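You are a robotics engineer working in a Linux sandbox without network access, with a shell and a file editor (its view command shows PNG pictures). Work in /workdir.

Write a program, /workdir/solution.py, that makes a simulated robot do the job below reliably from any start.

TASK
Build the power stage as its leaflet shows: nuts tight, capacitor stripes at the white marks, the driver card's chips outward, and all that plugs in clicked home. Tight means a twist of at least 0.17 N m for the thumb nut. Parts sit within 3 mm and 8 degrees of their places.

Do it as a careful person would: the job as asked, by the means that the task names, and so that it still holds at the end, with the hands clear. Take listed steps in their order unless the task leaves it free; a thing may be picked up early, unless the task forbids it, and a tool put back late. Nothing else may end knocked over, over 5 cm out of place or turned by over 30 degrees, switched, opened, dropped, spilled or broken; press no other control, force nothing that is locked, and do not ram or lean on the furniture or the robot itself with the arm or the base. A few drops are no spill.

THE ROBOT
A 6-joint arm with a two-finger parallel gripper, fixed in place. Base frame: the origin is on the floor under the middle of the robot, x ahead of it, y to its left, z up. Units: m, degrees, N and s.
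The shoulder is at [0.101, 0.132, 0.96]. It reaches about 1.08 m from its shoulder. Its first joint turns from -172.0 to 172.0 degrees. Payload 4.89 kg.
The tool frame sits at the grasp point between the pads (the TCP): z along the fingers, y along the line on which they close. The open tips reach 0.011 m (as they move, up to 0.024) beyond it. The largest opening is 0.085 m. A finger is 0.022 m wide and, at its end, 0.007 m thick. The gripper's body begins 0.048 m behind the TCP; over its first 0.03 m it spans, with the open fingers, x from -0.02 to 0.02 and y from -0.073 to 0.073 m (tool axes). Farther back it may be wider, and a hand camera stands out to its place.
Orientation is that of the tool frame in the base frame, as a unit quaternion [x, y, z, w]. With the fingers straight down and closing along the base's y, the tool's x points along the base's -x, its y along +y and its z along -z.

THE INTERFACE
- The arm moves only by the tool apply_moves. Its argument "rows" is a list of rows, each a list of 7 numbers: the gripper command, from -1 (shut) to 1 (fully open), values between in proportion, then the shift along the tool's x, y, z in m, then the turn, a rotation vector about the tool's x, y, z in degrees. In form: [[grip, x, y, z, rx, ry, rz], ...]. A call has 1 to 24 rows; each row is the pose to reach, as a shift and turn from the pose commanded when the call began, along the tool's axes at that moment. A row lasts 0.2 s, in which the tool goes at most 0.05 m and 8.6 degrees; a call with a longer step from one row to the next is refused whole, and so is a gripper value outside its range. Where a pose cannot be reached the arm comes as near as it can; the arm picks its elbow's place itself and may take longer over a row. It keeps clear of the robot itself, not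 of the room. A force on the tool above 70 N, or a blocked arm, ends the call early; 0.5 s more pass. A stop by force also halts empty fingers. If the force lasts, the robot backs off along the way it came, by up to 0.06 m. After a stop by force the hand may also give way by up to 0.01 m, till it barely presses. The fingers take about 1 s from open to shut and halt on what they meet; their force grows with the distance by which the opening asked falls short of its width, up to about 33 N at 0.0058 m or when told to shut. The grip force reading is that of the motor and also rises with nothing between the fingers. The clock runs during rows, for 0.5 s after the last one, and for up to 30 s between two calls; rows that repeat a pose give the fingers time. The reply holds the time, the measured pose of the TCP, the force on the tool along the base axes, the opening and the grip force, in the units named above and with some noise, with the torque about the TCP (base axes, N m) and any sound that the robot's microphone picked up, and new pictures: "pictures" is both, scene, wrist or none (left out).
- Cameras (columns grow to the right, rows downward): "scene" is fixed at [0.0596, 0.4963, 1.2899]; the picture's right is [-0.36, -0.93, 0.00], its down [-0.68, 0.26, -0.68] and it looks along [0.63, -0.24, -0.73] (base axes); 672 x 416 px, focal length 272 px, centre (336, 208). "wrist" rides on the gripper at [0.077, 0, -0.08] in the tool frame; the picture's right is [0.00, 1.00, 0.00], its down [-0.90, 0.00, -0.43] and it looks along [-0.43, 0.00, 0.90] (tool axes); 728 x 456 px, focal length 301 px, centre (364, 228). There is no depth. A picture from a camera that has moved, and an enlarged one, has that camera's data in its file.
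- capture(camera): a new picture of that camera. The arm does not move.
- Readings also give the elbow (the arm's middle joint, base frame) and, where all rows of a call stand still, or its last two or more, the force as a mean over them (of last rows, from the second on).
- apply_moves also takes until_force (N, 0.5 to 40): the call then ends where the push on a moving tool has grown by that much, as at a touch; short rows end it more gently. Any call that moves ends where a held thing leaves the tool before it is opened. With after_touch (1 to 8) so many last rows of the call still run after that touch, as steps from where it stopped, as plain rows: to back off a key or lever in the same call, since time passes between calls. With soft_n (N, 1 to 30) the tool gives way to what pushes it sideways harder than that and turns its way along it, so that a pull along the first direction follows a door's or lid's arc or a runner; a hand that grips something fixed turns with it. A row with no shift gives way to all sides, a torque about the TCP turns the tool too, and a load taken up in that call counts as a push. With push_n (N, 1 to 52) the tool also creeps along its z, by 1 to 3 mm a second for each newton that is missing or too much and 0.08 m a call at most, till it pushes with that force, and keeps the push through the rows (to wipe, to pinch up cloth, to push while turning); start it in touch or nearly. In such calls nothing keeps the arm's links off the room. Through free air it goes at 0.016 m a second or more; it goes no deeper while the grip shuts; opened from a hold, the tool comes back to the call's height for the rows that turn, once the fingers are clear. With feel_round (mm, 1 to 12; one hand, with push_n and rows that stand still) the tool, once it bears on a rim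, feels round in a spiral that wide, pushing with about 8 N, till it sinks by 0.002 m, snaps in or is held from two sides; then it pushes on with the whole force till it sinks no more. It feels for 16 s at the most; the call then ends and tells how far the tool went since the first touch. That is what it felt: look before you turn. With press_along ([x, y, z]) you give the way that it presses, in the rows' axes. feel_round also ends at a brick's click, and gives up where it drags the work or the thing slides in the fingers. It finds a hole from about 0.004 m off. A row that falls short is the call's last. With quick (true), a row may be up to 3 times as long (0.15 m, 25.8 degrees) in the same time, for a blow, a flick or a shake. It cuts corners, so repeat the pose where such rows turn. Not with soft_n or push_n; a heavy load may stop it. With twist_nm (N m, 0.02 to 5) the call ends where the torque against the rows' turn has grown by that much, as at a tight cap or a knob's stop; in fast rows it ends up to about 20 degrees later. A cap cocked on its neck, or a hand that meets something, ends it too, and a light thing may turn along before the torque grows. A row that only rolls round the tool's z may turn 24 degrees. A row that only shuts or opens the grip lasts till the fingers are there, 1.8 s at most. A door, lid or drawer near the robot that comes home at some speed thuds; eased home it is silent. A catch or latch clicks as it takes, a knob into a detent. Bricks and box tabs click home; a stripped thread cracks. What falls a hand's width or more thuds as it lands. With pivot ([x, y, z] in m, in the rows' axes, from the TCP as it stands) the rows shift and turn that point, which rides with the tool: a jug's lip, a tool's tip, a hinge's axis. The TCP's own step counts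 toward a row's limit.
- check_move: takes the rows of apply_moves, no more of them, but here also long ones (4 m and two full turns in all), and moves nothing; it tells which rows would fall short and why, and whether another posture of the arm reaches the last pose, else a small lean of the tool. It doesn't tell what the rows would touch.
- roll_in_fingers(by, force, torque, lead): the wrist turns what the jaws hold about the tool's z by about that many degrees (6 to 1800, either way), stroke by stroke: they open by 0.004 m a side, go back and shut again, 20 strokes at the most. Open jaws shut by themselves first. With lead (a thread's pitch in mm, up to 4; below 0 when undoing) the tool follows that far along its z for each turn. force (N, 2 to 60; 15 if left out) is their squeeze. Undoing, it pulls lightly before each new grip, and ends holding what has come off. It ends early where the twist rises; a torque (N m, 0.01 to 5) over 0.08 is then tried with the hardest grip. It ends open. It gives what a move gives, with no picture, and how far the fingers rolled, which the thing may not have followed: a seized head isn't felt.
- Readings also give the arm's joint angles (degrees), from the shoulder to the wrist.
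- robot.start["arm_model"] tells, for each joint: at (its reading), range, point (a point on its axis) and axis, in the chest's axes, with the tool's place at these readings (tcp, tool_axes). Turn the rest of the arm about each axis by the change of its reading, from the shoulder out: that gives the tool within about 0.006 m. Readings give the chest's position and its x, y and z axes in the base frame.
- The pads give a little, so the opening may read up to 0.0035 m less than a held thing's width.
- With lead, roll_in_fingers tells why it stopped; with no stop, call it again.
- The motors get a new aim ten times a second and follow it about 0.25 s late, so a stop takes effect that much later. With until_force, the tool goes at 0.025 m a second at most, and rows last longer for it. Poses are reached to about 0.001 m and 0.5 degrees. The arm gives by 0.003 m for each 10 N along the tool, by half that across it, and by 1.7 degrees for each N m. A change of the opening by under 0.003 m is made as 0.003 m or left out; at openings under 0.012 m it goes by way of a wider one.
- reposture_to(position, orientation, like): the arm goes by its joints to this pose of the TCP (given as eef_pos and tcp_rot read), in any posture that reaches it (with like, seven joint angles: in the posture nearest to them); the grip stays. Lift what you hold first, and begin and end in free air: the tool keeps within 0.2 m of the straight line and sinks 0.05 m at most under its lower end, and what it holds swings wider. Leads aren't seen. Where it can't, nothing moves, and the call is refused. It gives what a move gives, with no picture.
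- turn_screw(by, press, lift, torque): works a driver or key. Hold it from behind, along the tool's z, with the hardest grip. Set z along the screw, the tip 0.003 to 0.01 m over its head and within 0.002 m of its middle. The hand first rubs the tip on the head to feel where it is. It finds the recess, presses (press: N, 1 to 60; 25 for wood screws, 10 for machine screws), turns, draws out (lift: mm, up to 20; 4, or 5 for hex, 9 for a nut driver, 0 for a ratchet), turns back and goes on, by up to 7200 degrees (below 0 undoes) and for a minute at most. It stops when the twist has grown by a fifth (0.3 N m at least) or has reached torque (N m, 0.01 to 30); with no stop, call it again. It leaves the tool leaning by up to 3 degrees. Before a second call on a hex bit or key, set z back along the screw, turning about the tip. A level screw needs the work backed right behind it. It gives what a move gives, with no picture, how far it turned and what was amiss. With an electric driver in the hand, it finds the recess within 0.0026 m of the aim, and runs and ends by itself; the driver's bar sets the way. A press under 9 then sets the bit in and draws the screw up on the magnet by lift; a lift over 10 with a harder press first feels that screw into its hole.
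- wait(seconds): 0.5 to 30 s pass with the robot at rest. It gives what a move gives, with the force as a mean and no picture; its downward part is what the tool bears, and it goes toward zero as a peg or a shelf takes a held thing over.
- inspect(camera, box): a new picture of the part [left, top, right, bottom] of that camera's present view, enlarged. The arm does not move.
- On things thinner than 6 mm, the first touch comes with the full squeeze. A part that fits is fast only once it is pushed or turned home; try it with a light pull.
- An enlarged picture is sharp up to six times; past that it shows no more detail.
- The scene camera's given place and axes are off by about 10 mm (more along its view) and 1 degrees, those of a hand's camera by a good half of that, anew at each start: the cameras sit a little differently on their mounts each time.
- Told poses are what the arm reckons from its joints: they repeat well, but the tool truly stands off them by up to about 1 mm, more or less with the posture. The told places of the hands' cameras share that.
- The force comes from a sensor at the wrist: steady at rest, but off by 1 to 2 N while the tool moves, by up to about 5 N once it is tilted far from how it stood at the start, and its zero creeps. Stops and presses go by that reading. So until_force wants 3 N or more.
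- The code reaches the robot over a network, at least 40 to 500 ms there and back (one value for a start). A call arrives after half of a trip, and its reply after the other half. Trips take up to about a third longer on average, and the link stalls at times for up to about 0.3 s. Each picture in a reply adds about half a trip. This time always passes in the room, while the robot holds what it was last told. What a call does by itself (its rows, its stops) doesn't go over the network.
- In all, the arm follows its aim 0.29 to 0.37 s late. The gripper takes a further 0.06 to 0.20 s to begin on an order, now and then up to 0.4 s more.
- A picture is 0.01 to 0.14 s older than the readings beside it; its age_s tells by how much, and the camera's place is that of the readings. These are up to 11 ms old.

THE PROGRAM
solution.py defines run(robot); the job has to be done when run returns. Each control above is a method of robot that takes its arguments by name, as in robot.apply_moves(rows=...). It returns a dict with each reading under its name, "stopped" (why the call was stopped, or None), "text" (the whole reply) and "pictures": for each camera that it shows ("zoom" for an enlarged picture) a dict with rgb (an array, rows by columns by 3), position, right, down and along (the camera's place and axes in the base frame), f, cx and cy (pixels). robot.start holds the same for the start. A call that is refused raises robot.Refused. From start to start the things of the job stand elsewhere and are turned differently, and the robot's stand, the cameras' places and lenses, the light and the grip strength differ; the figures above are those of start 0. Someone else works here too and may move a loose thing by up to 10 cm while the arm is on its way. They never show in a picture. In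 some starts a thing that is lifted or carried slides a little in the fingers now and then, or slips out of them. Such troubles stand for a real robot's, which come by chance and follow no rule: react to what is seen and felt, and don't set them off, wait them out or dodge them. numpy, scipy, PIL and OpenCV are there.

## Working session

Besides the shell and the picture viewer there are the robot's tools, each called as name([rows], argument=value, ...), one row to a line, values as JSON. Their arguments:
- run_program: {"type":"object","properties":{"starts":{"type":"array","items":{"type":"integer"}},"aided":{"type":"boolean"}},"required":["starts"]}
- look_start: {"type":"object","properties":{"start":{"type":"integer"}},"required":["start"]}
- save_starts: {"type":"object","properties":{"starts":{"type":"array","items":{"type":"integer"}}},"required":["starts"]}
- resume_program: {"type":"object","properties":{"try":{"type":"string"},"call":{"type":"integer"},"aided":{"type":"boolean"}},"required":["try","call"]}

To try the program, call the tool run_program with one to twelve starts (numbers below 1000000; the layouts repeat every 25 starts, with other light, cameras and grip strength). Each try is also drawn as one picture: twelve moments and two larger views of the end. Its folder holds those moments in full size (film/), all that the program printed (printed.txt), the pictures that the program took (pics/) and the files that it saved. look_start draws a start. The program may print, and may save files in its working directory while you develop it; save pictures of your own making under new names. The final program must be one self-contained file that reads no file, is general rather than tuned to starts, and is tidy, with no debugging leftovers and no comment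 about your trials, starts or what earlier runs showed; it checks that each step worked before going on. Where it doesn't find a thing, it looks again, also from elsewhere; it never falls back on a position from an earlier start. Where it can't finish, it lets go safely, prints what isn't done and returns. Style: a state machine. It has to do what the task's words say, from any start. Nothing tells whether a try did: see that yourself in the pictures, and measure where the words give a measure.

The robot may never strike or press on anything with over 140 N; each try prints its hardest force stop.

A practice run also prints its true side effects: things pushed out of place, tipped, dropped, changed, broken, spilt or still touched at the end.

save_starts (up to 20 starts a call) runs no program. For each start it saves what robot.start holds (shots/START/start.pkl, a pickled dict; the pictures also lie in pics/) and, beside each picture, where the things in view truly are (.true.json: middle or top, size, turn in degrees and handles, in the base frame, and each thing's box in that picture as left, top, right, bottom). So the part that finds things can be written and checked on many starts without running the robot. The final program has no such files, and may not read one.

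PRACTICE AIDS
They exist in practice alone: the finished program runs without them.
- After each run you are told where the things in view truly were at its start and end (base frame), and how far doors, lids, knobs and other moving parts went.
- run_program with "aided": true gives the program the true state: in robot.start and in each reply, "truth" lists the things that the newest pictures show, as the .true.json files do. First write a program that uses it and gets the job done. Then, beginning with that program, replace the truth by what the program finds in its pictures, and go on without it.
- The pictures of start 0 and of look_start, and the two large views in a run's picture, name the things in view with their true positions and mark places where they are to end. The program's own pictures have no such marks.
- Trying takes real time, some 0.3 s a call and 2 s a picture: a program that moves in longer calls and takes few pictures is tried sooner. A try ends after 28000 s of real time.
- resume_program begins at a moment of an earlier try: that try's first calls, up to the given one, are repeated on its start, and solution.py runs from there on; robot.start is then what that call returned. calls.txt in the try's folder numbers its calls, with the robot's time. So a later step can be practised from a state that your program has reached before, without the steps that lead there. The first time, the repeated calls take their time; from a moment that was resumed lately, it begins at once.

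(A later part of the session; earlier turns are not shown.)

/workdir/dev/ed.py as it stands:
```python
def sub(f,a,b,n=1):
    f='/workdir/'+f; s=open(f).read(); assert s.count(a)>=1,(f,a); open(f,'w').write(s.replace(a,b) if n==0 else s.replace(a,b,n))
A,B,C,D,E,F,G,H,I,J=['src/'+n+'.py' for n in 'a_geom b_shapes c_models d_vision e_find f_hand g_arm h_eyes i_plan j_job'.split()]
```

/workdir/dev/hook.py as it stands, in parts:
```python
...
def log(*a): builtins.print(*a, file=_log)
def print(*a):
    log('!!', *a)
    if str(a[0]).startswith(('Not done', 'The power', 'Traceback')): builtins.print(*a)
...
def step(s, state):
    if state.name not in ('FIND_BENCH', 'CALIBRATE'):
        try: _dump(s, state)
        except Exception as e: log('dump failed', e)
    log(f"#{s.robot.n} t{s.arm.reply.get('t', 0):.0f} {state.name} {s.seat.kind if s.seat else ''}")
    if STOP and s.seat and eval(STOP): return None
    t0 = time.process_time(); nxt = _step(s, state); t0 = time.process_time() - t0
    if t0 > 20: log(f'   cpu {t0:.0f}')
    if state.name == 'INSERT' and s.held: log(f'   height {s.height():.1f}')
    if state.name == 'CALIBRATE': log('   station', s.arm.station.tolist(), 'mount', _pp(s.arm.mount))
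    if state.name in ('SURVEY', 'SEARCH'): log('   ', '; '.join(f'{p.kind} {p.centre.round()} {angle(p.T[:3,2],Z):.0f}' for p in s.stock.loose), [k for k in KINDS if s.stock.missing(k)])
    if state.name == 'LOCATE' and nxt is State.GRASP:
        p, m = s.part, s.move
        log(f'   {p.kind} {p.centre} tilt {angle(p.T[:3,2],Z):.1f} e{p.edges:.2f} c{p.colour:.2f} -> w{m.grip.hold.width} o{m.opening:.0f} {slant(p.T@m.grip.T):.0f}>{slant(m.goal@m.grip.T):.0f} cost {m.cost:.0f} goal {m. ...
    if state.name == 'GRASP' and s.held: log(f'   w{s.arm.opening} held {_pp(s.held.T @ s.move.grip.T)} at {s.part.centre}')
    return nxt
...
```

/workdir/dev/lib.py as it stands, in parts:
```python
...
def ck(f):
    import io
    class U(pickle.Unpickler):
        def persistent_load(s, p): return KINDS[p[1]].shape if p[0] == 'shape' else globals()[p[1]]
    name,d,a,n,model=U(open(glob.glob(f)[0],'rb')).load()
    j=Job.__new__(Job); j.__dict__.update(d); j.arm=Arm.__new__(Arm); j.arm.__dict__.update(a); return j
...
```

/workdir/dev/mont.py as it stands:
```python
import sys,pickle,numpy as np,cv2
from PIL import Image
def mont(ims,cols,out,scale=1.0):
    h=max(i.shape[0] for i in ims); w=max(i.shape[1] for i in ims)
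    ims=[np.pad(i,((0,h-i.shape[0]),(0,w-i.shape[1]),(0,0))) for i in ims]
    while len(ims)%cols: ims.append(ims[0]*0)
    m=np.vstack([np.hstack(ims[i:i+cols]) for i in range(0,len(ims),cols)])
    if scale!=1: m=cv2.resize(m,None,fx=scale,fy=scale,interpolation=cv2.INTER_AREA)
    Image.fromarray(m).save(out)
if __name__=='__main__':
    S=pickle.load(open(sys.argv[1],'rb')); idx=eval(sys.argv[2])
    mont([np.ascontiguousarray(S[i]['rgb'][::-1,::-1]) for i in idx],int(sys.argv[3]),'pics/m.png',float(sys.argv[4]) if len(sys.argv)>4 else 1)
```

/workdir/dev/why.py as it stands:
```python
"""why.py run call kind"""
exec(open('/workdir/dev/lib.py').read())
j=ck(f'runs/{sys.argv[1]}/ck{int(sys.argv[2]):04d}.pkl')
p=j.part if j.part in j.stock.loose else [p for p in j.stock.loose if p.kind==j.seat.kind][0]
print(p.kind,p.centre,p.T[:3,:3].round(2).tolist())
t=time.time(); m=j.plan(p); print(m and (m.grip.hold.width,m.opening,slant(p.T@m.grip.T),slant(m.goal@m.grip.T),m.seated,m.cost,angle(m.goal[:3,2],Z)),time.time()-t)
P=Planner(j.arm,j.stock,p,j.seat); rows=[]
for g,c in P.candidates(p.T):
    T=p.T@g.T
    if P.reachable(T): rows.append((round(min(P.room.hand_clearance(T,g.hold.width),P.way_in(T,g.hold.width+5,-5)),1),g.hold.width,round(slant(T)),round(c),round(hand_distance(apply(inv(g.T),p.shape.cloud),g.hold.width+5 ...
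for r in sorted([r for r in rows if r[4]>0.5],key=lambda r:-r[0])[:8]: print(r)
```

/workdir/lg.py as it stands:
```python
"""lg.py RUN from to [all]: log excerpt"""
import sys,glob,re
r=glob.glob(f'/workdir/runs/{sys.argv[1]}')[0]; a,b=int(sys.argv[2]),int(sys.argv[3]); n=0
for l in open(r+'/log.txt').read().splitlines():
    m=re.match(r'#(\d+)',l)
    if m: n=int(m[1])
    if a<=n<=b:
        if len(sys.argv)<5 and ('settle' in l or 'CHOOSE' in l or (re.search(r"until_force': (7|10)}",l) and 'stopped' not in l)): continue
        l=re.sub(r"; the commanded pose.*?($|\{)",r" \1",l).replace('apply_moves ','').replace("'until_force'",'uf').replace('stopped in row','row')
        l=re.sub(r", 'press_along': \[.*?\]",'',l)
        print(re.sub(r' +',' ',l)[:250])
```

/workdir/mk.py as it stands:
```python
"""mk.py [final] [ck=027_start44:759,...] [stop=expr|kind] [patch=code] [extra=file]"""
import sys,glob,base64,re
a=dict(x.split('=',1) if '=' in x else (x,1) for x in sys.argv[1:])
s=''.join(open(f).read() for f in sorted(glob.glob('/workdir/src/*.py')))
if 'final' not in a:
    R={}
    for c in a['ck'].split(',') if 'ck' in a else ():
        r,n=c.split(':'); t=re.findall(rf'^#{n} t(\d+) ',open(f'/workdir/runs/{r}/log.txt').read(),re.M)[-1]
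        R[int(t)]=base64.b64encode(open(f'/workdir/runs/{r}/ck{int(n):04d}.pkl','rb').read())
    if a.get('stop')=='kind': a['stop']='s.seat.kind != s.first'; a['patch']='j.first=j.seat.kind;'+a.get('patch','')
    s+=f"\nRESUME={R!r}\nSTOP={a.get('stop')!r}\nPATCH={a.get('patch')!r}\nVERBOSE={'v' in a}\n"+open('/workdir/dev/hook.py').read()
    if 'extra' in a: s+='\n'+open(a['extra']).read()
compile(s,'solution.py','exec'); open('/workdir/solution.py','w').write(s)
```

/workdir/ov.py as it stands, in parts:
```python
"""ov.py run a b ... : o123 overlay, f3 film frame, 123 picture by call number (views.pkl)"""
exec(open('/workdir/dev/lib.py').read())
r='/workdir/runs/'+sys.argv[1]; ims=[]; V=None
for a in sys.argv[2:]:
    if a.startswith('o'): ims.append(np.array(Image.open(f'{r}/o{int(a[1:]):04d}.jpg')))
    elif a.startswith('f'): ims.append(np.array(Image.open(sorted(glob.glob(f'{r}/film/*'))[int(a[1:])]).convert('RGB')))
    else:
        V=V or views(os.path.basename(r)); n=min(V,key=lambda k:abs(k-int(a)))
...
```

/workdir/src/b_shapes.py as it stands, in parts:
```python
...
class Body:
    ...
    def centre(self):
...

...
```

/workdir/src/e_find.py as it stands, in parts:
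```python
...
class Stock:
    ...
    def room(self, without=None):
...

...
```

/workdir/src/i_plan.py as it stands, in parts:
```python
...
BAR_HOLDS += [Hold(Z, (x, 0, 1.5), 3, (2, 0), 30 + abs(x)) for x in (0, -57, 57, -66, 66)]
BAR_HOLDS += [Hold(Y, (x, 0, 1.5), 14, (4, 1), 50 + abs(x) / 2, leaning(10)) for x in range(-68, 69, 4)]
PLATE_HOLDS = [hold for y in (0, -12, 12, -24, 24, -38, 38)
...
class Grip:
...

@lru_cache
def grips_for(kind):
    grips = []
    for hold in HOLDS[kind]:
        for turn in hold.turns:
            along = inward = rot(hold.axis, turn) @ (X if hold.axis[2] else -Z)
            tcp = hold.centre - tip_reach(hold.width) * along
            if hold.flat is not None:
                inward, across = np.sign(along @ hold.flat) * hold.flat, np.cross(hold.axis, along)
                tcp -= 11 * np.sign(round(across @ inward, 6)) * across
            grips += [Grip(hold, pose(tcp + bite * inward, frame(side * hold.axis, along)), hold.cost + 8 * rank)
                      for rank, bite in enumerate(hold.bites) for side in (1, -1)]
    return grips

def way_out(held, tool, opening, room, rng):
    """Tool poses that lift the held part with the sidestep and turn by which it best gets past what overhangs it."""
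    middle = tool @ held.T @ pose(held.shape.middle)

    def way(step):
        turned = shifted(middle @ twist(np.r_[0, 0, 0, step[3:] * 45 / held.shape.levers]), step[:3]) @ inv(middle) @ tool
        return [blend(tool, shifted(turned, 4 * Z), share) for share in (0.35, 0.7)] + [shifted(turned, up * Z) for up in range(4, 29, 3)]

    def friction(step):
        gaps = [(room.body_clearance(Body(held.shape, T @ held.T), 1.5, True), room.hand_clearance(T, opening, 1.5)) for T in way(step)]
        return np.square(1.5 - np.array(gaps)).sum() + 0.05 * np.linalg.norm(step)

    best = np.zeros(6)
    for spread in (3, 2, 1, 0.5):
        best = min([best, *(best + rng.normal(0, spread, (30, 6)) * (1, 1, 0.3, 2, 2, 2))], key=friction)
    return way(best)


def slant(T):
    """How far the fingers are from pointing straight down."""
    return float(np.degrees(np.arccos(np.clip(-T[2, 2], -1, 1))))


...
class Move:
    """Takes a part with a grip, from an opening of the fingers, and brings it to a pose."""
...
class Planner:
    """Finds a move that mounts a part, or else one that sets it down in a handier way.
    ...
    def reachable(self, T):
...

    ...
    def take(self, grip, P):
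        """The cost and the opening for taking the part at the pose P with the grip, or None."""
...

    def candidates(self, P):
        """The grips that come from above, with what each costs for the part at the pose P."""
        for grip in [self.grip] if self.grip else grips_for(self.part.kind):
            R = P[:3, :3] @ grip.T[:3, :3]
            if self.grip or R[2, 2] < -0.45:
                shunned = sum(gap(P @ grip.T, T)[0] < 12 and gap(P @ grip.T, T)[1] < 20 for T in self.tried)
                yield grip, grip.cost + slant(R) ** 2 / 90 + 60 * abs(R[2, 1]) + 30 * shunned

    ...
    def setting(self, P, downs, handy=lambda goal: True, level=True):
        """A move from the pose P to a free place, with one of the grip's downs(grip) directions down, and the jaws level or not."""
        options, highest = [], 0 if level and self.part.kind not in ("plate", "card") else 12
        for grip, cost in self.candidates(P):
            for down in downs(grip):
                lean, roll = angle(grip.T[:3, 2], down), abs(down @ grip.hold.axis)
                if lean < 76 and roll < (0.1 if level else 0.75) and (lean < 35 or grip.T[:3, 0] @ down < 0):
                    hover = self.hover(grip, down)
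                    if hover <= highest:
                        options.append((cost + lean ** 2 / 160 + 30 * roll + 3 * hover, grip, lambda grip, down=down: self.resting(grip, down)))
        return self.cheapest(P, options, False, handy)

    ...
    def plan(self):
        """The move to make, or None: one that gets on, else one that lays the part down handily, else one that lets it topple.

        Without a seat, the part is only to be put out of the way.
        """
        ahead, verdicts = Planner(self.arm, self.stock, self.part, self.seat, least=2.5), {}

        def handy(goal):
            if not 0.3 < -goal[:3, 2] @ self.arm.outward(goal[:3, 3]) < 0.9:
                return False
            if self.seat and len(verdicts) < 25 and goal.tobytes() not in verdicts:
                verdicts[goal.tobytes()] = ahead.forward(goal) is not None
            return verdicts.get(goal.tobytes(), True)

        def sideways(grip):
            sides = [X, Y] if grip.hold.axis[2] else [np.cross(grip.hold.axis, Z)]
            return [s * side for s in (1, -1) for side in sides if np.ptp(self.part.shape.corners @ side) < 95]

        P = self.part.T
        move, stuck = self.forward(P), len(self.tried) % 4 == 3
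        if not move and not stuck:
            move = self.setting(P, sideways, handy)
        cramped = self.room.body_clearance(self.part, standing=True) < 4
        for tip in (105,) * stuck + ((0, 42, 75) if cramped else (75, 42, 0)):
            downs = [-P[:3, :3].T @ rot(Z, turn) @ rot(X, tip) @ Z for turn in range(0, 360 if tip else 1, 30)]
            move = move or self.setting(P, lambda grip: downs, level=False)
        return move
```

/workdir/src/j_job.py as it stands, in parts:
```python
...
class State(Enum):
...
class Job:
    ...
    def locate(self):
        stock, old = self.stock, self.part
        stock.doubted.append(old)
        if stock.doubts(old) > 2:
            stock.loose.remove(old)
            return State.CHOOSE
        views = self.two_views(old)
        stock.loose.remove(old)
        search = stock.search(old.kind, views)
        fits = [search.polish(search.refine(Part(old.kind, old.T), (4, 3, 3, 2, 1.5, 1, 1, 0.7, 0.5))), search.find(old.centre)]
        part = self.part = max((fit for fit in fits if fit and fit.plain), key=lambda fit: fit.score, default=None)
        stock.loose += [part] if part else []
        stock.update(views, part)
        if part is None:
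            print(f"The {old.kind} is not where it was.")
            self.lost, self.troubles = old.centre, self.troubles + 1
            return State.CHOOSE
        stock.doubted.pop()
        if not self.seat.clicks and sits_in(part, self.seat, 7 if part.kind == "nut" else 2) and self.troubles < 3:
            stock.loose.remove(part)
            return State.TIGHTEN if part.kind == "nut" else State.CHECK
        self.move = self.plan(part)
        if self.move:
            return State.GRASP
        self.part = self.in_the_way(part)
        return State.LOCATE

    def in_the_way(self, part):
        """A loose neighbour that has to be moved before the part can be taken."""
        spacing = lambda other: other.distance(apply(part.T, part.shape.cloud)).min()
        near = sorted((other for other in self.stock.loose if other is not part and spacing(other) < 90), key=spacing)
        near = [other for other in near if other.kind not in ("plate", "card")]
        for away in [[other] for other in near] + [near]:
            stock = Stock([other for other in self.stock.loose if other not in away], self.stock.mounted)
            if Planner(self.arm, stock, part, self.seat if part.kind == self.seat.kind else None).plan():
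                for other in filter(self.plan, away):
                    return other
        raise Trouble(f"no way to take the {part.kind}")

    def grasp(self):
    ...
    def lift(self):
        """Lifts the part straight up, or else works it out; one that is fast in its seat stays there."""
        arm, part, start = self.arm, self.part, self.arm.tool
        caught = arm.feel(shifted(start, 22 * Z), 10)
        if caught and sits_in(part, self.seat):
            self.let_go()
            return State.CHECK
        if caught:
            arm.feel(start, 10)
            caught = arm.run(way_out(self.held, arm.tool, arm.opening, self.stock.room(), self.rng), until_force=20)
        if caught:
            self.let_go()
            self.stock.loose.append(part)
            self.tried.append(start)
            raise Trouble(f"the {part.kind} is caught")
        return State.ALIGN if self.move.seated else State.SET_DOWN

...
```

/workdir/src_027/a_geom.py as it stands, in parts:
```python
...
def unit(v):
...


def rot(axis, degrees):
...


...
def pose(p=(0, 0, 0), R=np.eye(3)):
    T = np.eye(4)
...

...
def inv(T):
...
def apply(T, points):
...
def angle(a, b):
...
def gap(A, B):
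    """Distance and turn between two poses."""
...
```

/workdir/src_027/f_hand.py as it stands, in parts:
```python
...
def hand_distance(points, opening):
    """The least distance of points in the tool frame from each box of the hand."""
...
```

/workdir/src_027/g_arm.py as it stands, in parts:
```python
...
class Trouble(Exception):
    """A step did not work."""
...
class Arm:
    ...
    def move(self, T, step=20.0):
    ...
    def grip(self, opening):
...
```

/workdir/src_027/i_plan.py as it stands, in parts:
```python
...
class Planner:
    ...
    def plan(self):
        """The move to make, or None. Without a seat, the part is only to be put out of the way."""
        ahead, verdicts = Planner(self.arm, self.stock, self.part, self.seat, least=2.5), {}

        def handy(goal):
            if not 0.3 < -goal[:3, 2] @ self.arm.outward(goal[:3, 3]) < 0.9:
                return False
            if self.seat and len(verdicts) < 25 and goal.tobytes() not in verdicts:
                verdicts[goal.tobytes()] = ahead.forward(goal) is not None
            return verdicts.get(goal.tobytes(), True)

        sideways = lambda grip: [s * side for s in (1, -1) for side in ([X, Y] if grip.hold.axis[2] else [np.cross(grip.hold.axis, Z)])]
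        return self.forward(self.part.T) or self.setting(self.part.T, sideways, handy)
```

```bash
cd /workdir; python3 lg.py 040_start33 557 620 | cut -c1-190 | head -50; echo; python3 lg.py 041_start35 499 600 | cut -c1-170 | grep -v "sight\|offset"; echo; python3 lg.py 042_start25 593 800 | cut -c1-250 | grep -v "^#.*SEARCH" | uniq -w 30 | head -30
```

```text
#557 t2178 LOCATE red bar
!! LOCATE: no way to take the red bar
#561 t2188 RECOVER red bar
 #563 {uf: 15} p[-68.72 -0.18 255.69] F[-0.42 0.42 0. ] w85.3 
#563 t2200 LOCATE red bar
!! LOCATE: no way to take the red bar
#567 t2208 RECOVER red bar
 #569 {uf: 15} p[ 2.85 -8.54 259.09] F[-0.64 0.49 -1.9 ] w85.3 
#569 t2222 LOCATE red bar
!! LOCATE: no way to take the red bar
#573 t2229 RECOVER red bar
 #575 {uf: 15} p[-81.03 -37.32 258.69] F[-0. 0.14 -1.2 ] w85.3 
#575 t2242 LOCATE red bar
!! LOCATE: no way to take the red bar
#579 t2248 RECOVER red bar
 #581 {uf: 15} p[ -4.89 -31.75 259.09] F[-0.14 0.57 -2.1 ] w85.3 
#581 t2264 LOCATE red bar
!! LOCATE: no way to take the red bar
#585 t2271 RECOVER red bar
 #587 {uf: 15} p[-92.39 -14.43 259.09] F[-0.07 0.21 -0.2 ] w85.3 
#587 t2285 LOCATE red bar
!! LOCATE: no way to take the red bar
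#591 t2292 RECOVER red bar
 #593 {uf: 15} p[ 35.3 -6.01 246.19] F[-0.07 0.49 -2.1 ] w85.3 
#593 t2308 LOCATE red bar
!! LOCATE: no way to take the red bar
#597 t2315 RECOVER red bar
 #599 {uf: 15} p[-114.61 -44.23 247.19] F[0.28 0.57 0.3 ] w85.3 
#599 t2330 LOCATE red bar
!! LOCATE: no way to take the red bar
#603 t2338 RECOVER red bar
!! Not done: red bar, blue bar, capacitor, capacitor, capacitor, relay, transformer, card, fan.

#499 t1961 LOCATE blue bar
 blue bar [-45.61 -21.78 67.04] tilt 166.9 e0.78 c2.64 -> w14 o28 13>13 cost 99 goal [-282.73 -119.66 21.05]
#503 t1971 GRASP blue bar
 seen blue bar #506 ok d[ 0.1 -0.8 -0. ] r0.0 e1.00 c2.65 a0.93
 w14.0 held [0. 0. 0.] r[0. 0. 0.] at [-45.52 -22.58 67.04]
#510 t1998 LIFT blue bar
 #511 {uf: 10} p[-15.35 -26.82 93.21] F[-1.91 -0.06 -3.4 ] w14.0 row 5: F was asked 
 #513 {uf: 20} p[-10.97 -28.11 107.41] F[-0.85 -0.56 -2. ] w14.0 
#513 t2017 SET_DOWN blue bar
 #516 {uf: 6} p[-285.74 -88.24 36.11] F[-0.71 -0.42 -1.3 ] w14.0 
 #517 {uf: 4} p[-286.52 -88.73 29.91] F[-0.49 0.36 0.4 ] w14.0 row 8: F was asked 
 let go at [-283.35 -119.84 21.04] r[ 129.38 -109.43 -12.97]
#519 t2032 LOCATE blue bar
 blue bar [-287.95 -119.91 9.93] tilt 179.5 e0.94 c2.59 -> w14 o28 10>65 cost 77 goal [-277.26 -129.04 69.59]
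#523 t2039 GRASP blue bar
 seen blue bar #525 ok d[-0.27 0.11 -0.03] r0.0 e0.99 c2.74 a1.48
 w14.0 held [-0. 0. 0.] r[0. 0. 0.] at [-288.22 -119.8 9.9 ]
#529 t2057 LIFT blue bar
#530 t2060 SET_DOWN blue bar
 #533 {uf: 6} p[-273.79 -133.75 108.91] F[ 0.21 0.78 -0.4 ] w14.0 
 #534 {uf: 4} p[-274.08 -133.89 103.01] F[0.92 0.49 0.5 ] w14.0 row 7: F was asked 
 let go at [-278.04 -129.59 69.29] r[119.75 52.16 -97.39]
#536 t2074 LOCATE blue bar
!! The blue bar is not where it was.
#540 t2082 LOCATE blue bar
 blue bar [-310.44 -184.23 7.35] tilt 89.7 e0.93 c2.70 -> w24 o38 30>60 cost 78 goal [-315. -165. 0.]
#544 t2094 GRASP blue bar
 seen blue bar #547 ok d[-0.39 -0.68 -0.07] r0.1 e0.93 c2.34 a1.84
 w24.0 held [ 0. -0. 0.] r[0. 0. 0.] at [-310.83 -184.91 7.28]
#551 t2115 LIFT blue bar
#552 t2118 SET_DOWN blue bar
 #556 {uf: 6} p[-345.32 -145.32 35.41] F[-2.83 0.15 2.1 ] w24.0 
 #557 {uf: 4} p[-345.75 -145.89 30.31] F[-2.69 0.57 3.3 ] w24.0 row 7: F was asked 
 let go at [-315.63 -165.18 0.9 ] r[ -0.09 0.16 -69.87]
#559 t2142 LOCATE blue bar
 blue bar [-314.64 -166.04 10. ] tilt 1.2 e0.96 c2.65 -> w24 o38 1>0 cost 8 goal [-45. -12. 75.2]
#563 t2150 GRASP blue bar
 seen blue bar #565 ok d[-0.9 0.22 -0. ] r0.0 e0.91 c2.31 a1.84
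 w24.0 held [-0. -0. 0.] r[0. 0. 0.] at [-315.54 -165.82 10. ]
#569 t2170 LIFT blue bar
#570 t2173 ALIGN blue bar
#577 t2192 INSERT blue bar
 #578 {uf: 6} p[-75.55 -11.21 110.01] F[-0.36 -0.49 1.4 ] w24.0 row 12: F was asked 
 height 1.7
#578 t2195 PRESS blue bar
 #579 {uf: 28} p[-75.41 -11.78 108.11] F[-0.92 0.22 3. ] w24.0 row 14: F was asked {'heard': 'snap'}
 let go at [-45.06 -11.77 75.04] r[ 0.36 -0.05 -0.39]
#581 t2202 CHECK blue bar
 seen blue bar #582 ok d[0.15 0.11 0.4 ] r0.4 e0.93 c2.54 a1.80
#582 t2202 LOCATE capacitor

 transformer [ 475. -136. 10.] 92; card [310. 60. 26.] 5; fan [-402. -54. 29.] 0; relay [ 400. -107. 16.] 92 ['capacitor']
#629 t2061 LOCATE capacitor
!! LOCATE: no place to look from
#629 t2061 RECOVER capacitor
 #631 {uf: 15} p[314.41 16.09 272.89] F[0.71 0.14 1.1 ] w85.1 
#631 t2070 LOCATE capacitor
!! LOCATE: no place to look from
#631 t2070 RECOVER capacitor
 #633 {uf: 15} p[291.99 10.11 310.69] F[ 0.71 -0.43 0.9 ] w85.1 
#633 t2074 LOCATE capacitor
 transformer [ 471. -134. 12.] 94; card [309. 60. 26.] 7; fan [-400. -55. 30.] 1; relay [ 406. -108. 12.] 92 ['capacitor']
 transformer [ 475. -136. 10.] 92; card [310. 60. 26.] 7; fan [-397. -51. 29.] 0; relay [ 404. -106. 15.] 91 ['capacitor']
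 transformer [ 472. -134. 12.] 92; card [310. 60. 26.] 7; fan [-397. -51. 29.] 0; relay [ 408. -107. 11.] 89 ['capacitor']
 transformer [ 474. -135. 8.] 93; card [310. 60. 26.] 7; fan [-400. -55. 30.] 0; relay [ 408. -107. 11.] 89; capacitor [741. -42. 3.] 87 []
#699 t2227 LOCATE capacitor
!! LOCATE: no place to look from
#699 t2227 RECOVER capacitor
 #701 {uf: 15} p[483.49 -84.75 272.99] F[1.41 0.42 0.8 ] w85.1 
#701 t2236 LOCATE capacitor
!! LOCATE: no place to look from
#701 t2236 RECOVER capacitor
 #703 {uf: 15} p[ 488.83 -106.68 311.99] F[1.41 0.14 0.5 ] w85.1 
#703 t2240 LOCATE capacitor
 transformer [ 471. -134. 12.] 93; card [310. 60. 26.] 7; fan [-400. -55. 30.] 0; relay [ 407. -108. 11.] 90 ['capacitor']
 transformer [ 475. -135. 10.] 92; card [310. 60. 25.] 7; fan [-402. -55. 29.] 0; relay [ 407. -108. 11.] 90 ['capacitor']
 transformer [ 471. -134. 12.] 92; card [310. 60. 26.] 5; fan [-404. -53. 28.] 0; relay [ 407. -108. 12.] 89 ['capacitor']
 transformer [ 474. -136. 9.] 93; card [310. 60. 26.] 5; fan [-400. -55. 31.] 1; relay [ 407. -108. 12.] 89; capacitor [741. -44. 4.] 89 []
#768 t2396 LOCATE capacitor
!! LOCATE: no place to look from
#768 t2396 RECOVER capacitor
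```

```bash
cd /workdir && python3 - <<'E'
exec(open('/workdir/dev/ed.py').read())
sub(I,'''        def sideways(grip):
            sides = [X, Y] if grip.hold.axis[2] else [np.cross(grip.hold.axis, Z)]
            return [s * side for s in (1, -1) for side in sides if np.ptp(self.part.shape.corners @ side) < 95]

''','''        sideways = lambda grip: [s * side for s in (1, -1) for side in ([X, Y] if grip.hold.axis[2] else [np.cross(grip.hold.axis, Z)])]
''')
sub(I,'''                lean, roll = angle(grip.T[:3, 2], down), abs(down @ grip.hold.axis)
                if lean < 76 and roll < (0.1 if level else 0.75) and (lean < 35 or grip.T[:3, 0] @ down < 0):
''','''                lean, roll, tall = angle(grip.T[:3, 2], down), abs(down @ grip.hold.axis), np.ptp(self.part.shape.corners @ down)
                if lean < 76 and roll < (0.1 if level else 0.75) and (lean < 35 or grip.T[:3, 0] @ down < 0) and tall < 102:
''')
E
python3 dev/why.py 040_start33 563 | cut -c1-150;  python3 dev/why.py 041_start35 519 | head -2 | cut -c1-150; python3 ov.py 040_start33 559 561 565 567
```

```text
red bar [-45.256  -4.735  69.625] [[1.0, -0.0, 0.01], [-0.0, -0.94, -0.33], [0.01, 0.33, -0.94]]
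None 4.926380395889282
(np.float64(0.0), 24, 61, 54, np.float64(0.6), None)
(np.float64(0.0), 24, 61, 62, np.float64(0.6), None)
(np.float64(0.0), 24, 61, 70, np.float64(0.6), None)
(np.float64(0.0), 14, 61, 86, np.float64(2.5), None)
(np.float64(0.0), 14, 61, 94, np.float64(2.5), None)
(np.float64(0.0), 14, 61, 94, np.float64(2.5), None)
(np.float64(0.0), 14, 52, 75, np.float64(2.5), None)
(np.float64(0.0), 14, 52, 75, np.float64(2.5), None)
blue bar [-285.652 -120.193   11.213] [[0.17, -0.96, -0.23], [-0.99, -0.16, -0.04], [-0.0, 0.23, -0.97]]
(14, 28, 16.705096220874914, 58.302915043287946, False, np.float64(113.82911657135912), 115.16681842755182) 3.9647390842437744
```

View /workdir/pics/m.png

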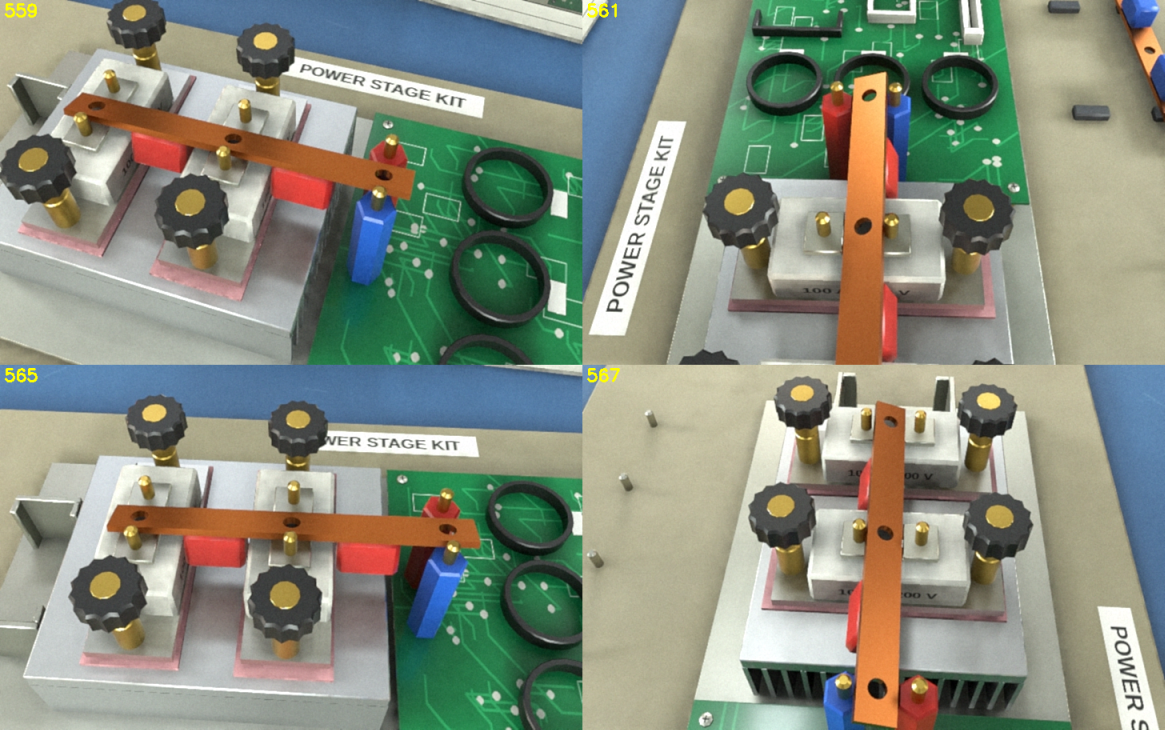

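```bash
cd /workdir && cat > /tmp/a.py <<'E'
exec(open('/workdir/dev/lib.py').read())
j=ck('runs/040_start33/ck0563.pkl')
for p in j.stock.loose: print(p.kind,p.centre.round(),round(p.edges,2),round(p.colour,2))
p=[p for p in j.stock.loose if p.kind=='red bar'][0]
P=Planner(j.arm,j.stock,p,j.seat)
for g,c in P.candidates(p.T):
    if g.hold.width==14 and abs(abs(g.hold.centre[0])-30)<3 and slant(p.T@g.T)<25:
        T=p.T@g.T; d=hand_distance(apply(inv(T),P.room.points),14)
        print(g.hold.centre,round(slant(T)),P.reachable(T),d.round(1)[:5])
E
python3 /tmp/a.py | head -40
```

```text
transformer [ 468. -178.   12.] 0.81 2.57
card [310.  61.  26.] 0.78 1.39
capacitor [389.  28.  13.] 0.77 2.23
blue bar [ 115. -167.   16.] 0.92 2.51
fan [-404.  -72.   29.] 0.75 2.62
relay [452. -75.   2.] 0.91 2.89
capacitor [216.  55.  13.] 0.84 2.75
capacitor [327.  25.  15.] 0.83 1.85
red bar [-45.  -5.  70.] 0.84 2.79
(-30, 0, 12) 21 False [1.2 3.8 3.1 0.  9.4]
(-30, 0, 12) 21 False [1.2 3.8 3.1 0.  9.4]
(-30, 0, 12) 21 False [ 1.2  3.8  3.1  0.  12.7]
(-30, 0, 12) 21 False [ 1.2  3.8  3.1  0.  12.7]
(-30, 0, 12) 19 False [ 2.2  5.2  5.3  4.7 14.5]
(-30, 0, 12) 19 False [ 2.2  5.2  5.3  4.7 14.5]
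(-30, 0, 12) 19 False [ 2.2  5.2  5.3  5.1 17.6]
(-30, 0, 12) 19 False [ 2.2  5.2  5.3  5.1 17.6]
(-30, 0, 12) 22 False [0.6 3.2 2.8 0.  8.9]
(-30, 0, 12) 22 False [0.6 3.2 2.8 0.  8.9]
(-30, 0, 12) 22 False [ 0.6  3.2  2.8  0.  12.1]
(-30, 0, 12) 22 False [ 0.6  3.2  2.8  0.  12.1]
(30, 0, 12) 21 False [ 1.3  5.1  5.9 11.5 21.9]
(30, 0, 12) 21 False [ 1.3  5.1  5.9 11.5 21.9]
(30, 0, 12) 21 False [ 1.9  5.8  8.4 12.7 24.9]
(30, 0, 12) 21 False [ 1.9  5.8  8.4 12.7 24.9]
(30, 0, 12) 19 False [ 2.2  5.2  5.5  4.7 14.9]
(30, 0, 12) 19 False [ 2.2  5.2  5.5  4.7 14.9]
(30, 0, 12) 19 False [ 2.2  5.2  5.5  5.2 18.1]
(30, 0, 12) 19 False [ 2.2  5.2  5.5  5.2 18.1]
(30, 0, 12) 22 False [0.8 3.3 3.  0.  9.4]
(30, 0, 12) 22 False [0.8 3.3 3.  0.  9.4]
(30, 0, 12) 22 False [ 0.8  3.3  3.   0.  12.6]
(30, 0, 12) 22 False [ 0.8  3.3  3.   0.  12.6]
(-32, 0, 1.5) 21 False [ 0.1  4.3  6.5  7.2 22.4]
(-32, 0, 1.5) 21 False [ 0.1  4.3  6.5  7.2 22.4]
(-32, 0, 1.5) 21 False [ 2.5  6.5  8.5  9.8 25.2]
(-32, 0, 1.5) 21 False [ 2.5  6.5  8.5  9.8 25.2]
(-32, 0, 1.5) 19 False [ 0.2  3.4  9.4 10.1 26.2]
(-32, 0, 1.5) 19 False [ 0.2  3.4  9.4 10.1 26.2]
(-32, 0, 1.5) 19 False [ 1.   5.1 11.8 12.8 29. ]
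```

```bash
cd /workdir && python3 - <<'E'
exec(open('/workdir/dev/ed.py').read())
sub(I,'for x in range(-68, 69, 4)]','for x in range(-66, 67, 4)]')
sub(I,'''def way_out(''','''@lru_cache
def askew_grips(kind):
    """Grips that are not square to the part's faces."""
    grips = []
    for grip in grips_for(kind):
        pads = pose(grip.hold.centre, grip.T[:3, :3])
        grips += [Grip(grip.hold, pads @ pose(R=rot(axis, turn)) @ inv(pads) @ grip.T, grip.cost)
                  for axis in (X, Z) for turn in (-20, 20) if grip.hold.flat is None]
    return grips


def way_out(''')
sub(I,'''    def candidates(self, P):
        """The grips that come from above, with what each costs for the part at the pose P."""
        for grip in [self.grip] if self.grip else grips_for(self.part.kind):
            R = P[:3, :3] @ grip.T[:3, :3]
            if self.grip or R[2, 2] < -0.45:
                shunned = sum(gap(P @ grip.T, T)[0] < 12 and gap(P @ grip.T, T)[1] < 20 for T in self.tried)
''','''    def candidates(self, P, grips=grips_for):
        """The grips that come from above, with what each costs for the part at the pose P."""
        for grip in [self.grip] if self.grip else grips(self.part.kind):
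            R = P @ grip.T
            if self.grip or R[2, 2] < -0.45:
                shunned = sum(np.linalg.norm(R[:3, 3] - T[:3, 3]) < 12 and gap(R, T)[1] < 20 for T in self.tried)
''')
s=open('/workdir/'+I).read().replace('''            R = P @ grip.T
            if self.grip or R[2, 2] < -0.45:
                shunned = sum(np.linalg.norm(R[:3, 3] - T[:3, 3]) < 12 and gap(R, T)[1] < 20 for T in self.tried)
                yield grip, grip.cost + slant(R) ** 2 / 90 + 60 * abs(R[2, 1]) + 30 * shunned''','''            T = P @ grip.T
            if self.grip or T[2, 2] < -0.45:
                shunned = sum(np.linalg.norm(T[:3, 3] - old[:3, 3]) < 12 and gap(T, old)[1] < 20 for old in self.tried)
                yield grip, grip.cost + slant(T) ** 2 / 90 + 60 * abs(T[2, 1]) + 30 * shunned''')
s=s.rstrip('\n')+'''

    def snatch(self):
        """The last resort, or None: a move without a goal, which takes the part askew to put it aside."""
        for grip, cost in sorted(self.candidates(self.part.T, askew_grips), key=lambda pair: pair[1])[:4000]:
            taken = self.take(grip, self.part.T)
            if taken and taken[0] < 40:
                return Move(grip, taken[1], None, False, cost)
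        return None
'''
open('/workdir/'+I,'w').write(s)
sub(J,'''        self.move = self.plan(part)
        if self.move:
            return State.GRASP
        self.part = self.in_the_way(part)
        return State.LOCATE

    def in_the_way(self, part):
        """A loose neighbour that has to be moved before the part can be taken."""''','''        self.move = self.plan(part)
        self.part = part if self.move else self.in_the_way(part) or part
        if self.part is not part:
            return State.LOCATE
        self.move = self.move or Planner(self.arm, stock, part, None, self.tried).snatch()
        if not self.move:
            raise Trouble(f"no way to take the {part.kind}")
        return State.GRASP

    def in_the_way(self, part):
        """A loose neighbour that has to be moved before the part can be taken, or None."""''')
sub(J,'''                    return other
        raise Trouble(f"no way to take the {part.kind}")
''','''                    return other
        return None
''')
sub(J,'''            raise Trouble(f"the {part.kind} is caught")
        return State.ALIGN if self.move.seated else State.SET_DOWN''','''            raise Trouble(f"the {part.kind} is caught")
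        return State.ALIGN if self.move.seated else State.PUT_ASIDE if self.move.goal is None else State.SET_DOWN''')
sub('dev/hook.py',"if state.name == 'LOCATE' and nxt is State.GRASP:","if state.name == 'LOCATE' and nxt is State.GRASP and s.move.goal is None: log('   snatch', s.part.centre, s.move.grip.hold.width, slant(s.part.T @ s.move.grip.T))\n    elif state.name == 'LOCATE' and nxt is State.GRASP:")
E
cat >> dev/why.py <<'E'
t=time.time(); m=Planner(j.arm,j.stock,p,None,j.tried).snatch(); print('snatch',m and (m.grip.hold.width,m.grip.hold.centre,m.opening,slant(p.T@m.grip.T),m.cost),time.time()-t)
E
python3 dev/why.py 040_start33 563 | cut -c1-150 | sed -n '2p;$p'; python3 mk.py ck=037_start33:557,041_start35:519 stop=kind
```

```text
None 3.813286304473877
snatch (14, (-30, 0, 12), 28, 1.0264938239426498, np.float64(25.923882363811124)) 1.658865213394165
```

resume_program(try="037_start33", call=557)

```text
start 33: the program ran to its end; ended at 2842 s after 233 calls; force stops 0; side effects: none; picture: runs/043_start33/film.png
truly, at the start (base frame, m): pink insulator plate middle [0.472, 0.797, 0.759], turned -45.0 degrees; white switching module middle [0.369, 0.687, 0.769], turned -41.0 degrees; pink insulator plate middle [0.419, 0.85, 0.759], turned -45.0 degrees; white switching module middle [0.32, 0.737, 0.769], turned -51.0 degrees; small square fan middle [0.298, 0.812, 0.78], turned -99.0 degrees; thumb nut middle [0.374, 0.591, 0.76], turned -106.0 degrees; thumb nut middle [0.456, 0.582, 0.76], turned -169.0 degrees; thumb nut middle [0.479, 0.521, 0.77], turned -45.0 degrees; thumb nut middle [0.527, 0.455, 0.76], turned -124.0 degrees; red bus bar middle [0.627, 0.408, 0.766], turned -45.0 degrees; blue bus bar middle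 [0.595, 0.376, 0.766], turned -45.0 degrees; striped capacitor middle [0.826, 0.457, 0.768], turned 77.0 degrees; striped capacitor middle [0.88, 0.362, 0.768], turned -12.0 degrees; striped capacitor middle [0.925, 0.319, 0.768], turned 180.0 degrees; main transformer middle [0.839, 0.121, 0.762], turned -18.0 degrees; orange start relay middle [0.898, 0.207, 0.756], turned 63.0 degrees
truly, at the end (base frame, m): white switching module middle [0.559, 0.651, 0.817], turned -45.0 degrees; white switching module middle [0.602, 0.61, 0.817], turned -45.0 degrees; small square fan middle [0.298, 0.812, 0.78], turned -99.0 degrees; thumb nut middle [0.531, 0.623, 0.823], turned 131.0 degrees; thumb nut middle [0.587, 0.68, 0.823], turned -163.0 degrees; thumb nut middle [0.63, 0.637, 0.823], turned 139.0 degrees; thumb nut middle [0.573, 0.581, 0.823], turned 68.0 degrees; red bus bar middle [0.79, 0.287, 0.76], turned -165.0 degrees; blue bus bar middle [0.597, 0.378, 0.766], turned -42.0 degrees; striped capacitor middle [0.826, 0.457, 0.768], turned 77.0 degrees; striped capacitor middle [0.88, 0.362, 0.768], turned -12.0 degrees; striped capacitor middle [0.925, 0.319, 0.768], turned 180.0 degrees; main transformer middle [0.839, 0.121, 0.762], turned -18.0 degrees; orange start relay middle [0.901, 0.204, 0.751], turned 61.0 degrees; green driver card middle [0.896, 0.401, 0.776], turned -45.0 degrees; long kitting board middle [0.609, 0.553, 0.751], turned -45.0 degrees
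Not done: red bar, blue bar, capacitor, capacitor, capacitor, relay, transformer, card, fan.
```

```bash
cd /workdir && python3 lg.py 043_start33 557 720 | cut -c1-170 | grep -v "offset"
```

```text
#557 t2178 LOCATE red bar
 snatch [-45.35 -4.53 69.65] 14 1.0023164575199492
#561 t2188 GRASP red bar
 seen red bar #563 ok d[-0.54 -0.49 0.03] r0.0 e0.87 c2.92 a1.11
 #567 {} p[-76.14 -1.81 86.79] F[-0.52 12.94 1.3 ] w14.0 
 w14.0 held [ 0. -0. 0.] r[0. 0. 0.] at [-45.9 -5.03 69.68]
#567 t2216 LIFT red bar
#568 t2218 PUT_ASIDE red bar
 #570 {uf: 4} p[-284.97 -119.54 27.59] F[-0.43 0.71 0.6 ] w14.0 row 24: F was asked 
 let go at [-254.94 -115.54 19.56] r[159.48 -1.06 -0.4 ]
#572 t2231 SEARCH red bar
 transformer [ 468. -178. 12.] 93; card [310. 61. 26.] 7; capacitor [389. 28. 13.] 89; blue bar [ 115. -167. 16.] 1; fan [-404. -72. 29.] 0; relay [452. -75. 2.] 92; capa
#576 t2238 LOCATE red bar
 red bar [-254.55 -120.56 10.39] tilt 179.2 e0.91 c2.80 -> w14 o28 10>32 cost 47 goal [-281.54 -125.82 49.93]
#580 t2250 GRASP red bar
 seen red bar #582 ok d[-0.01 0.44 -0.01] r0.0 e1.00 c2.51 a1.05
 w14.0 held [ 0. -0. 0.] r[0. 0. 0.] at [-254.56 -120.12 10.38]
#586 t2272 LIFT red bar
#587 t2274 SET_DOWN red bar
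 sight #589 moved [0.02 0.37 0.1 ] r[ 0.01 -0.21 0.32] e0.92
 #590 {uf: 6} p[-290.15 -109.3 84.59] F[ 0.42 0.57 -2.7 ] w14.0 
 #591 {uf: 4} p[-290.08 -109.23 77.59] F[ 0.42 0.99 -0.9 ] w14.0 row 8: F was asked 
 let go at [-281.35 -126.02 49.3 ] r[ -70.99 -122.11 -26.07]
#593 t2288 LOCATE red bar
 red bar [-297.06 -98.77 10.34] tilt 179.4 e0.69 c2.26 -> w14 o28 10>32 cost 57 goal [-311.64 -155.87 49.78]
#597 t2294 GRASP red bar
 seen red bar #599 ok d[ 0.56 0.36 -0.01] r0.0 e0.95 c2.43 a1.15
 w14.0 held [-0. -0. -0.] r[0. 0. 0.] at [-296.5 -98.41 10.33]
#603 t2317 LIFT red bar
#604 t2319 SET_DOWN red bar
 sight #607 moved [-0.02 0.27 0.16] r[ 0.04 -0.32 0.15] e0.84
 #608 {uf: 6} p[-320.86 -138.55 84.39] F[ 0.71 0.71 -2.2 ] w14.0 
 #609 {uf: 4} p[-321.42 -138.98 73.79] F[ 0.7 1.7 -1. ] w14.0 
 let go at [-311.69 -156.5 45.2 ] r[-131.18 75.95 50.09]
#611 t2336 LOCATE red bar
 red bar [-326.18 -132.08 10.05] tilt 179.7 e0.97 c2.80 -> w14 o28 10>32 cost 61 goal [-266.62 -155.87 49.85]
#615 t2342 GRASP red bar
 seen red bar #617 ok d[-0.32 -0.04 -0.01] r0.0 e1.00 c2.53 a1.05
 w14.0 held [ 0. -0. 0.] r[0. 0. 0.] at [-326.5 -132.12 10.04]
#621 t2365 LIFT red bar
#622 t2368 SET_DOWN red bar
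 sight #624 moved [-0.09 0.74 0.46] r[ 0.02 -0.91 0.13] e0.93
 #625 {uf: 6} p[-276.17 -139.04 84.89] F[ 0.56 0.99 -1.9 ] w14.0 
 #626 {uf: 4} p[-275.6 -138.19 76.59] F[ 0.42 1.56 -1.1 ] w14.0 row 8: F was asked 
 let go at [-266.37 -155.45 47.38] r[ -70.79 -122.67 -27.29]
#628 t2379 LOCATE red bar
 red bar [-277.33 -134.95 9.94] tilt 179.6 e0.97 c2.77 -> w14 o28 10>32 cost 69 goal [ 296.58 -125.83 49.82]
#632 t2385 GRASP red bar
 seen red bar #635 ok d[0.73 0.3 0. ] r0.0 e1.00 c2.64 a1.16
 w14.0 held [ 0. -0. 0.] r[0. 0. 0.] at [-276.6 -134.65 9.94]
#639 t2416 LIFT red bar
#640 t2418 SET_DOWN red bar
 sight #642 moved [-0.15 -0.14 0.64] r[-0.03 -1.24 0.31] e0.80
 #643 {uf: 6} p[ 306.79 -108.31 84.19] F[-0.28 0.57 -0.2 ] w14.0 
 #644 {uf: 4} p[ 306.65 -108.59 77.59] F[0.42 0.85 1. ] w14.0 row 8: F was asked 
 let go at [ 296.89 -125.96 48.98] r[-70.74 122.18 26.57]
#646 t2433 LOCATE red bar
 red bar [ 307.95 -107.54 9.7 ] tilt 179.4 e0.94 c2.88 -> w14 o28 1>42 cost 61 goal [ 336.37 -147.76 49.76]
#650 t2439 GRASP red bar
 seen red bar #652 ok d[ 0.08 0.45 -0. ] r0.0 e1.00 c2.43 a1.43
 w14.0 held [-0. 0. 0.] r[0. 0. 0.] at [ 308.03 -107.09 9.7 ]
#656 t2462 LIFT red bar
#657 t2464 SET_DOWN red bar
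 sight #659 moved [ 0.25 -0.29 0.61] r[0.04 0.77 0.05] e0.91
 #660 {uf: 6} p[ 321.08 -153.32 82.69] F[-0.71 0.56 -1.7 ] w14.0 
 #661 {uf: 4} p[ 322.14 -152.69 75.69] F[-1.34 0.07 0. ] w14.0 row 8: F was asked 
 let go at [ 337.19 -147.26 48.88] r[ 24.25 -136.57 8.35]
#663 t2476 LOCATE red bar
 red bar [ 315.98 -155.71 9.46] tilt 179.9 e0.90 c2.85 -> w14 o28 0>75 cost 113 goal [ 279.31 -137.89 49.98]
#667 t2483 GRASP red bar
 seen red bar #669 ok d[0.35 0.48 0.01] r0.0 e1.00 c2.43 a1.44
 w14.0 held [-0. 0. 0.] r[0. 0. 0.] at [ 316.32 -155.23 9.48]
#673 t2501 LIFT red bar
#674 t2503 SET_DOWN red bar
 sight #676 moved [ 0.84 -0.05 0.49] r[-0.1 1.08 0.05] e0.93
 #677 {uf: 6} p[ 276.61 -160.54 75.79] F[-1.42 0.7 -2.8 ] w14.0 
 #678 {uf: 4} p[ 276.68 -160.61 68.79] F[-1.49 0.78 -2.2 ] w14.0 row 8: F was asked 
 let go at [ 279.56 -138.05 48.6 ] r[ 31.5 -105.11 -47.1 ]
#680 t2516 LOCATE red bar
 red bar [ 252.92 -147.45 10.39] tilt 179.1 e0.94 c2.77 -> w14 o28 10>32 cost 71 goal [ 355.67 -125.15 49.35]
#684 t2524 GRASP red bar
 seen red bar #686 ok d[-0.03 0.67 -0. ] r0.0 e1.00 c2.69 a1.35
 w14.0 held [-0. 0. 0.] r[0. 0. 0.] at [ 252.89 -146.77 10.39]
#690 t2551 LIFT red bar
#691 t2553 SET_DOWN red bar
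 sight #693 moved [ 0.01 0.05 -0.26] r[-0.08 -0.78 0.25] e0.84
 #694 {uf: 6} p[ 344.19 -147.7 44.79] F[-0.28 0.42 0.4 ] w14.0 
 #695 {uf: 4} p[ 344.26 -147.77 38.89] F[-0.07 0.35 1.4 ] w14.0 row 6: F was asked 
 let go at [ 355.76 -124.84 49.19] r[-73.05 118.9 16.79]
#697 t2565 LOCATE red bar
 red bar [ 366.69 -116.36 9.58] tilt 179.3 e0.73 c2.04 -> w14 o28 1>42 cost 68 goal [ 366.74 -105.23 49.79]
#701 t2571 GRASP red bar
 seen red bar #703 ok d[0.21 0.11 0.01] r0.0 e0.94 c2.44 a1.61
 w14.0 held [-0. -0. 0.] r[0. 0. 0.] at [ 366.9 -116.24 9.59]
#707 t2597 LIFT red bar
#708 t2599 SET_DOWN red bar
 sight #710 moved [ 0.2 -0.62 0.6 ] r[-0.01 0.86 0.54] e0.90
 #711 {uf: 6} p[ 350.56 -105.62 83.49] F[-0.71 0.71 -2.4 ] w14.0 
 #712 {uf: 4} p[ 350.34 -105.26 71.69] F[-0.5 0.49 -2.7 ] w14.0 
!! SET_DOWN: the red bar did not meet the board where it should
#712 t2610 RECOVER red bar
 #714 {uf: 25} p[ 350.06 -105.41 91.99] F[-0.57 0.42 -3.5 ] w14.0 
#714 t2613 PUT_ASIDE red bar
 #716 {uf: 4} p[ 331.06 -119.79 29.49] F[-0. 0.57 0.6 ] w14.0 row 24: F was asked 
 let go at [ 361.37 -120.35 19.06] r[179.91 0.04 -1.27]
#718 t2626 SEARCH red bar
 transformer [ 468. -179. 12.] 94; card [310. 62. 25.] 8; capacitor [389. 25. 17.] 88; blue bar [ 115. -167. 16.] 1; fan [-404. -72. 29.] 0; relay [453. -75. 1.] 91; capa
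```

```bash
cd /workdir && python3 - <<'E'
exec(open('/workdir/dev/ed.py').read())
sub(I,'''            downs = [-P[:3, :3].T @ rot(Z, turn) @ rot(X, tip) @ Z for turn in range(0, 360 if tip else 1, 30)]
''','''            downs = np.array([-P[:3, :3].T @ rot(Z, turn) @ rot(X, tip) @ Z for turn in range(0, 360 if tip else 1, 30)])
            downs = downs[toppled(self.part.shape, downs) @ P[2, :3] > -0.7] if tip else downs
''')
sub(I,'''def slant(T):''','''def toppled(shape, downs):
    """The directions that end up down when the shape is let go with each of these down."""
    corners = shape.corners - shape.middle
    for _ in range(1000):
        downs = unit(downs - 0.0004 * corners[np.argmax(downs @ corners.T, axis=1)])
    return downs


def slant(T):''')
E
python3 dev/why.py 043_start33 576 | head -2 | cut -c1-150;  time python3 dev/t_rand.py "(0,2,4,8,9,10,13,14,15,16)" "range(12)"
```

```text
red bar [-254.328 -120.704    9.941] [[1.0, -0.0, -0.0], [-0.0, -1.0, 0.03], [-0.0, -0.03, -1.0]]
(14, 28, 1.8597250962280436, 40.31960328863352, False, np.float64(66.44904554254452), 139.68039671136648) 5.09077787399292
0 6 plate [-228.   53.   19.] (90) w2 30>60 c275 (90) w38 60>30 c166 (0) w38 0>0 c108 t51
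2 1 module [-329. -101.   14.] (135) w34 49>70 c196 (140) w33 10>60 c51 (140) w33 10>60 c52 (140) w33 40>65 c78 (140) w33 10>60 c88 (140) w33 10>60 c100 LOOP
2 8 module [-224.  -75.   14.] (135) FAIL
8 0 red bar [ 107. -136.   10.] (180) w14 0>0 c49 (180) w14 10>69 c90 (90) w24 30>60 c65 (0) w24 0>0 c8 t7
8 5 red bar [  42. -106.   10.] (180) w14 10>10 c73 (180) w14 0>42 c77 (90) w24 30>60 c77 (0) w24 0>0 c8 t19
9 10 blue bar [  81. -129.   10.] (180) w14 0>0 c48 (180) w14 10>69 c90 (90) w24 30>60 c65 (0) w24 0>0 c8 t8
10 4 capacitor [ 75. 187.   7.] (90) FAIL
15 6 card [270.  28.   3.] (90) w60 0>0 c108 (90) w60 0>0 c110 (90) w60 0>0 c109 (90) w60 40>66 c155 (90) w60 30>60 c167 t13
112 120
real	3m34.722s
user	7m0.882s
sys	0m2.123s
```

```bash
cd /workdir && python3 - <<'E'
exec(open('/workdir/dev/ed.py').read())
sub(I,'''            downs = downs[toppled(self.part.shape, downs) @ P[2, :3] > -0.7] if tip else downs
''','''            if tip:
                ends = toppled(self.part.shape, downs)
                downs = downs[(ends @ P[2, :3] > -0.9) & (ends[:, 2] < 0.4)]
''')
E
time python3 dev/t_rand.py "(2,3,4)" "range(20)" all | grep "(1[0-9][0-9])\|FAIL\|LOOP\|^[0-9]* [0-9]*$"
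```

```text
2 1 module [-329. -101.   14.] (135) w34 49>70 c196 (140) w33 10>60 c51 (140) w33 10>60 c52 (140) w34 10>65 c101 (0) w33 0>0 c0 t5
2 4 module [-276.  -76.   14.] (135) w62 45>0 c87 (92) w62 42>50 c84 (0) w33 0>0 c0 t3
2 5 module [-236. -111.   14.] (135) w62 45>0 c90 (92) w62 42>50 c87 (0) w33 0>0 c0 t2
2 8 module [-224.  -75.   14.] (135) FAIL
2 14 module [-173. -106.   23.] (140) w33 10>60 c53 (140) w33 10>60 c36 (140) w33 10>60 c46 (140) w34 10>65 c74 (0) w33 0>0 c0 t4
3 0 module [-479. -126.    4.] (135) w62 45>0 c77 (92) w62 42>50 c64 (0) w33 0>0 c0 t1
3 2 module [-287. -163.   14.] (135) w62 45>0 c64 (92) w62 42>50 c64 (0) w33 0>0 c0 t2
3 3 module [-246. -118.   14.] (135) w34 49>70 c190 (140) w33 10>60 c38 (140) w33 10>60 c51 (140) w34 10>66 c83 (0) w33 0>0 c0 t7
3 5 module [-306. -104.   14.] (135) w62 45>0 c63 (92) w62 42>50 c73 (0) w33 0>0 c0 t1
3 13 module [-264.  -53.   23.] (140) w33 10>60 c36 (140) w33 10>60 c35 (140) w33 10>60 c44 (140) w34 10>66 c86 (0) w33 0>0 c0 t4
3 17 module [-281.  -64.   14.] (135) w62 45>0 c67 (92) w62 42>50 c64 (0) w33 0>0 c0 t3
4 2 nut [-133. -100.   21.] (180) w11 50>40 c75 (78) w24 28>50 c59 t29
4 5 nut [   3. -107.   21.] (180) w11 50>40 c81 (78) w24 18>60 c58 t21
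4 18 nut [ 31. -15.  27.] (78) FAIL
4 19 nut [ -56. -100.   21.] (180) w11 50>40 c78 (78) w24 28>50 c60 t13
54 60
real	1m35.238s
user	2m52.946s
sys	0m1.561s
```

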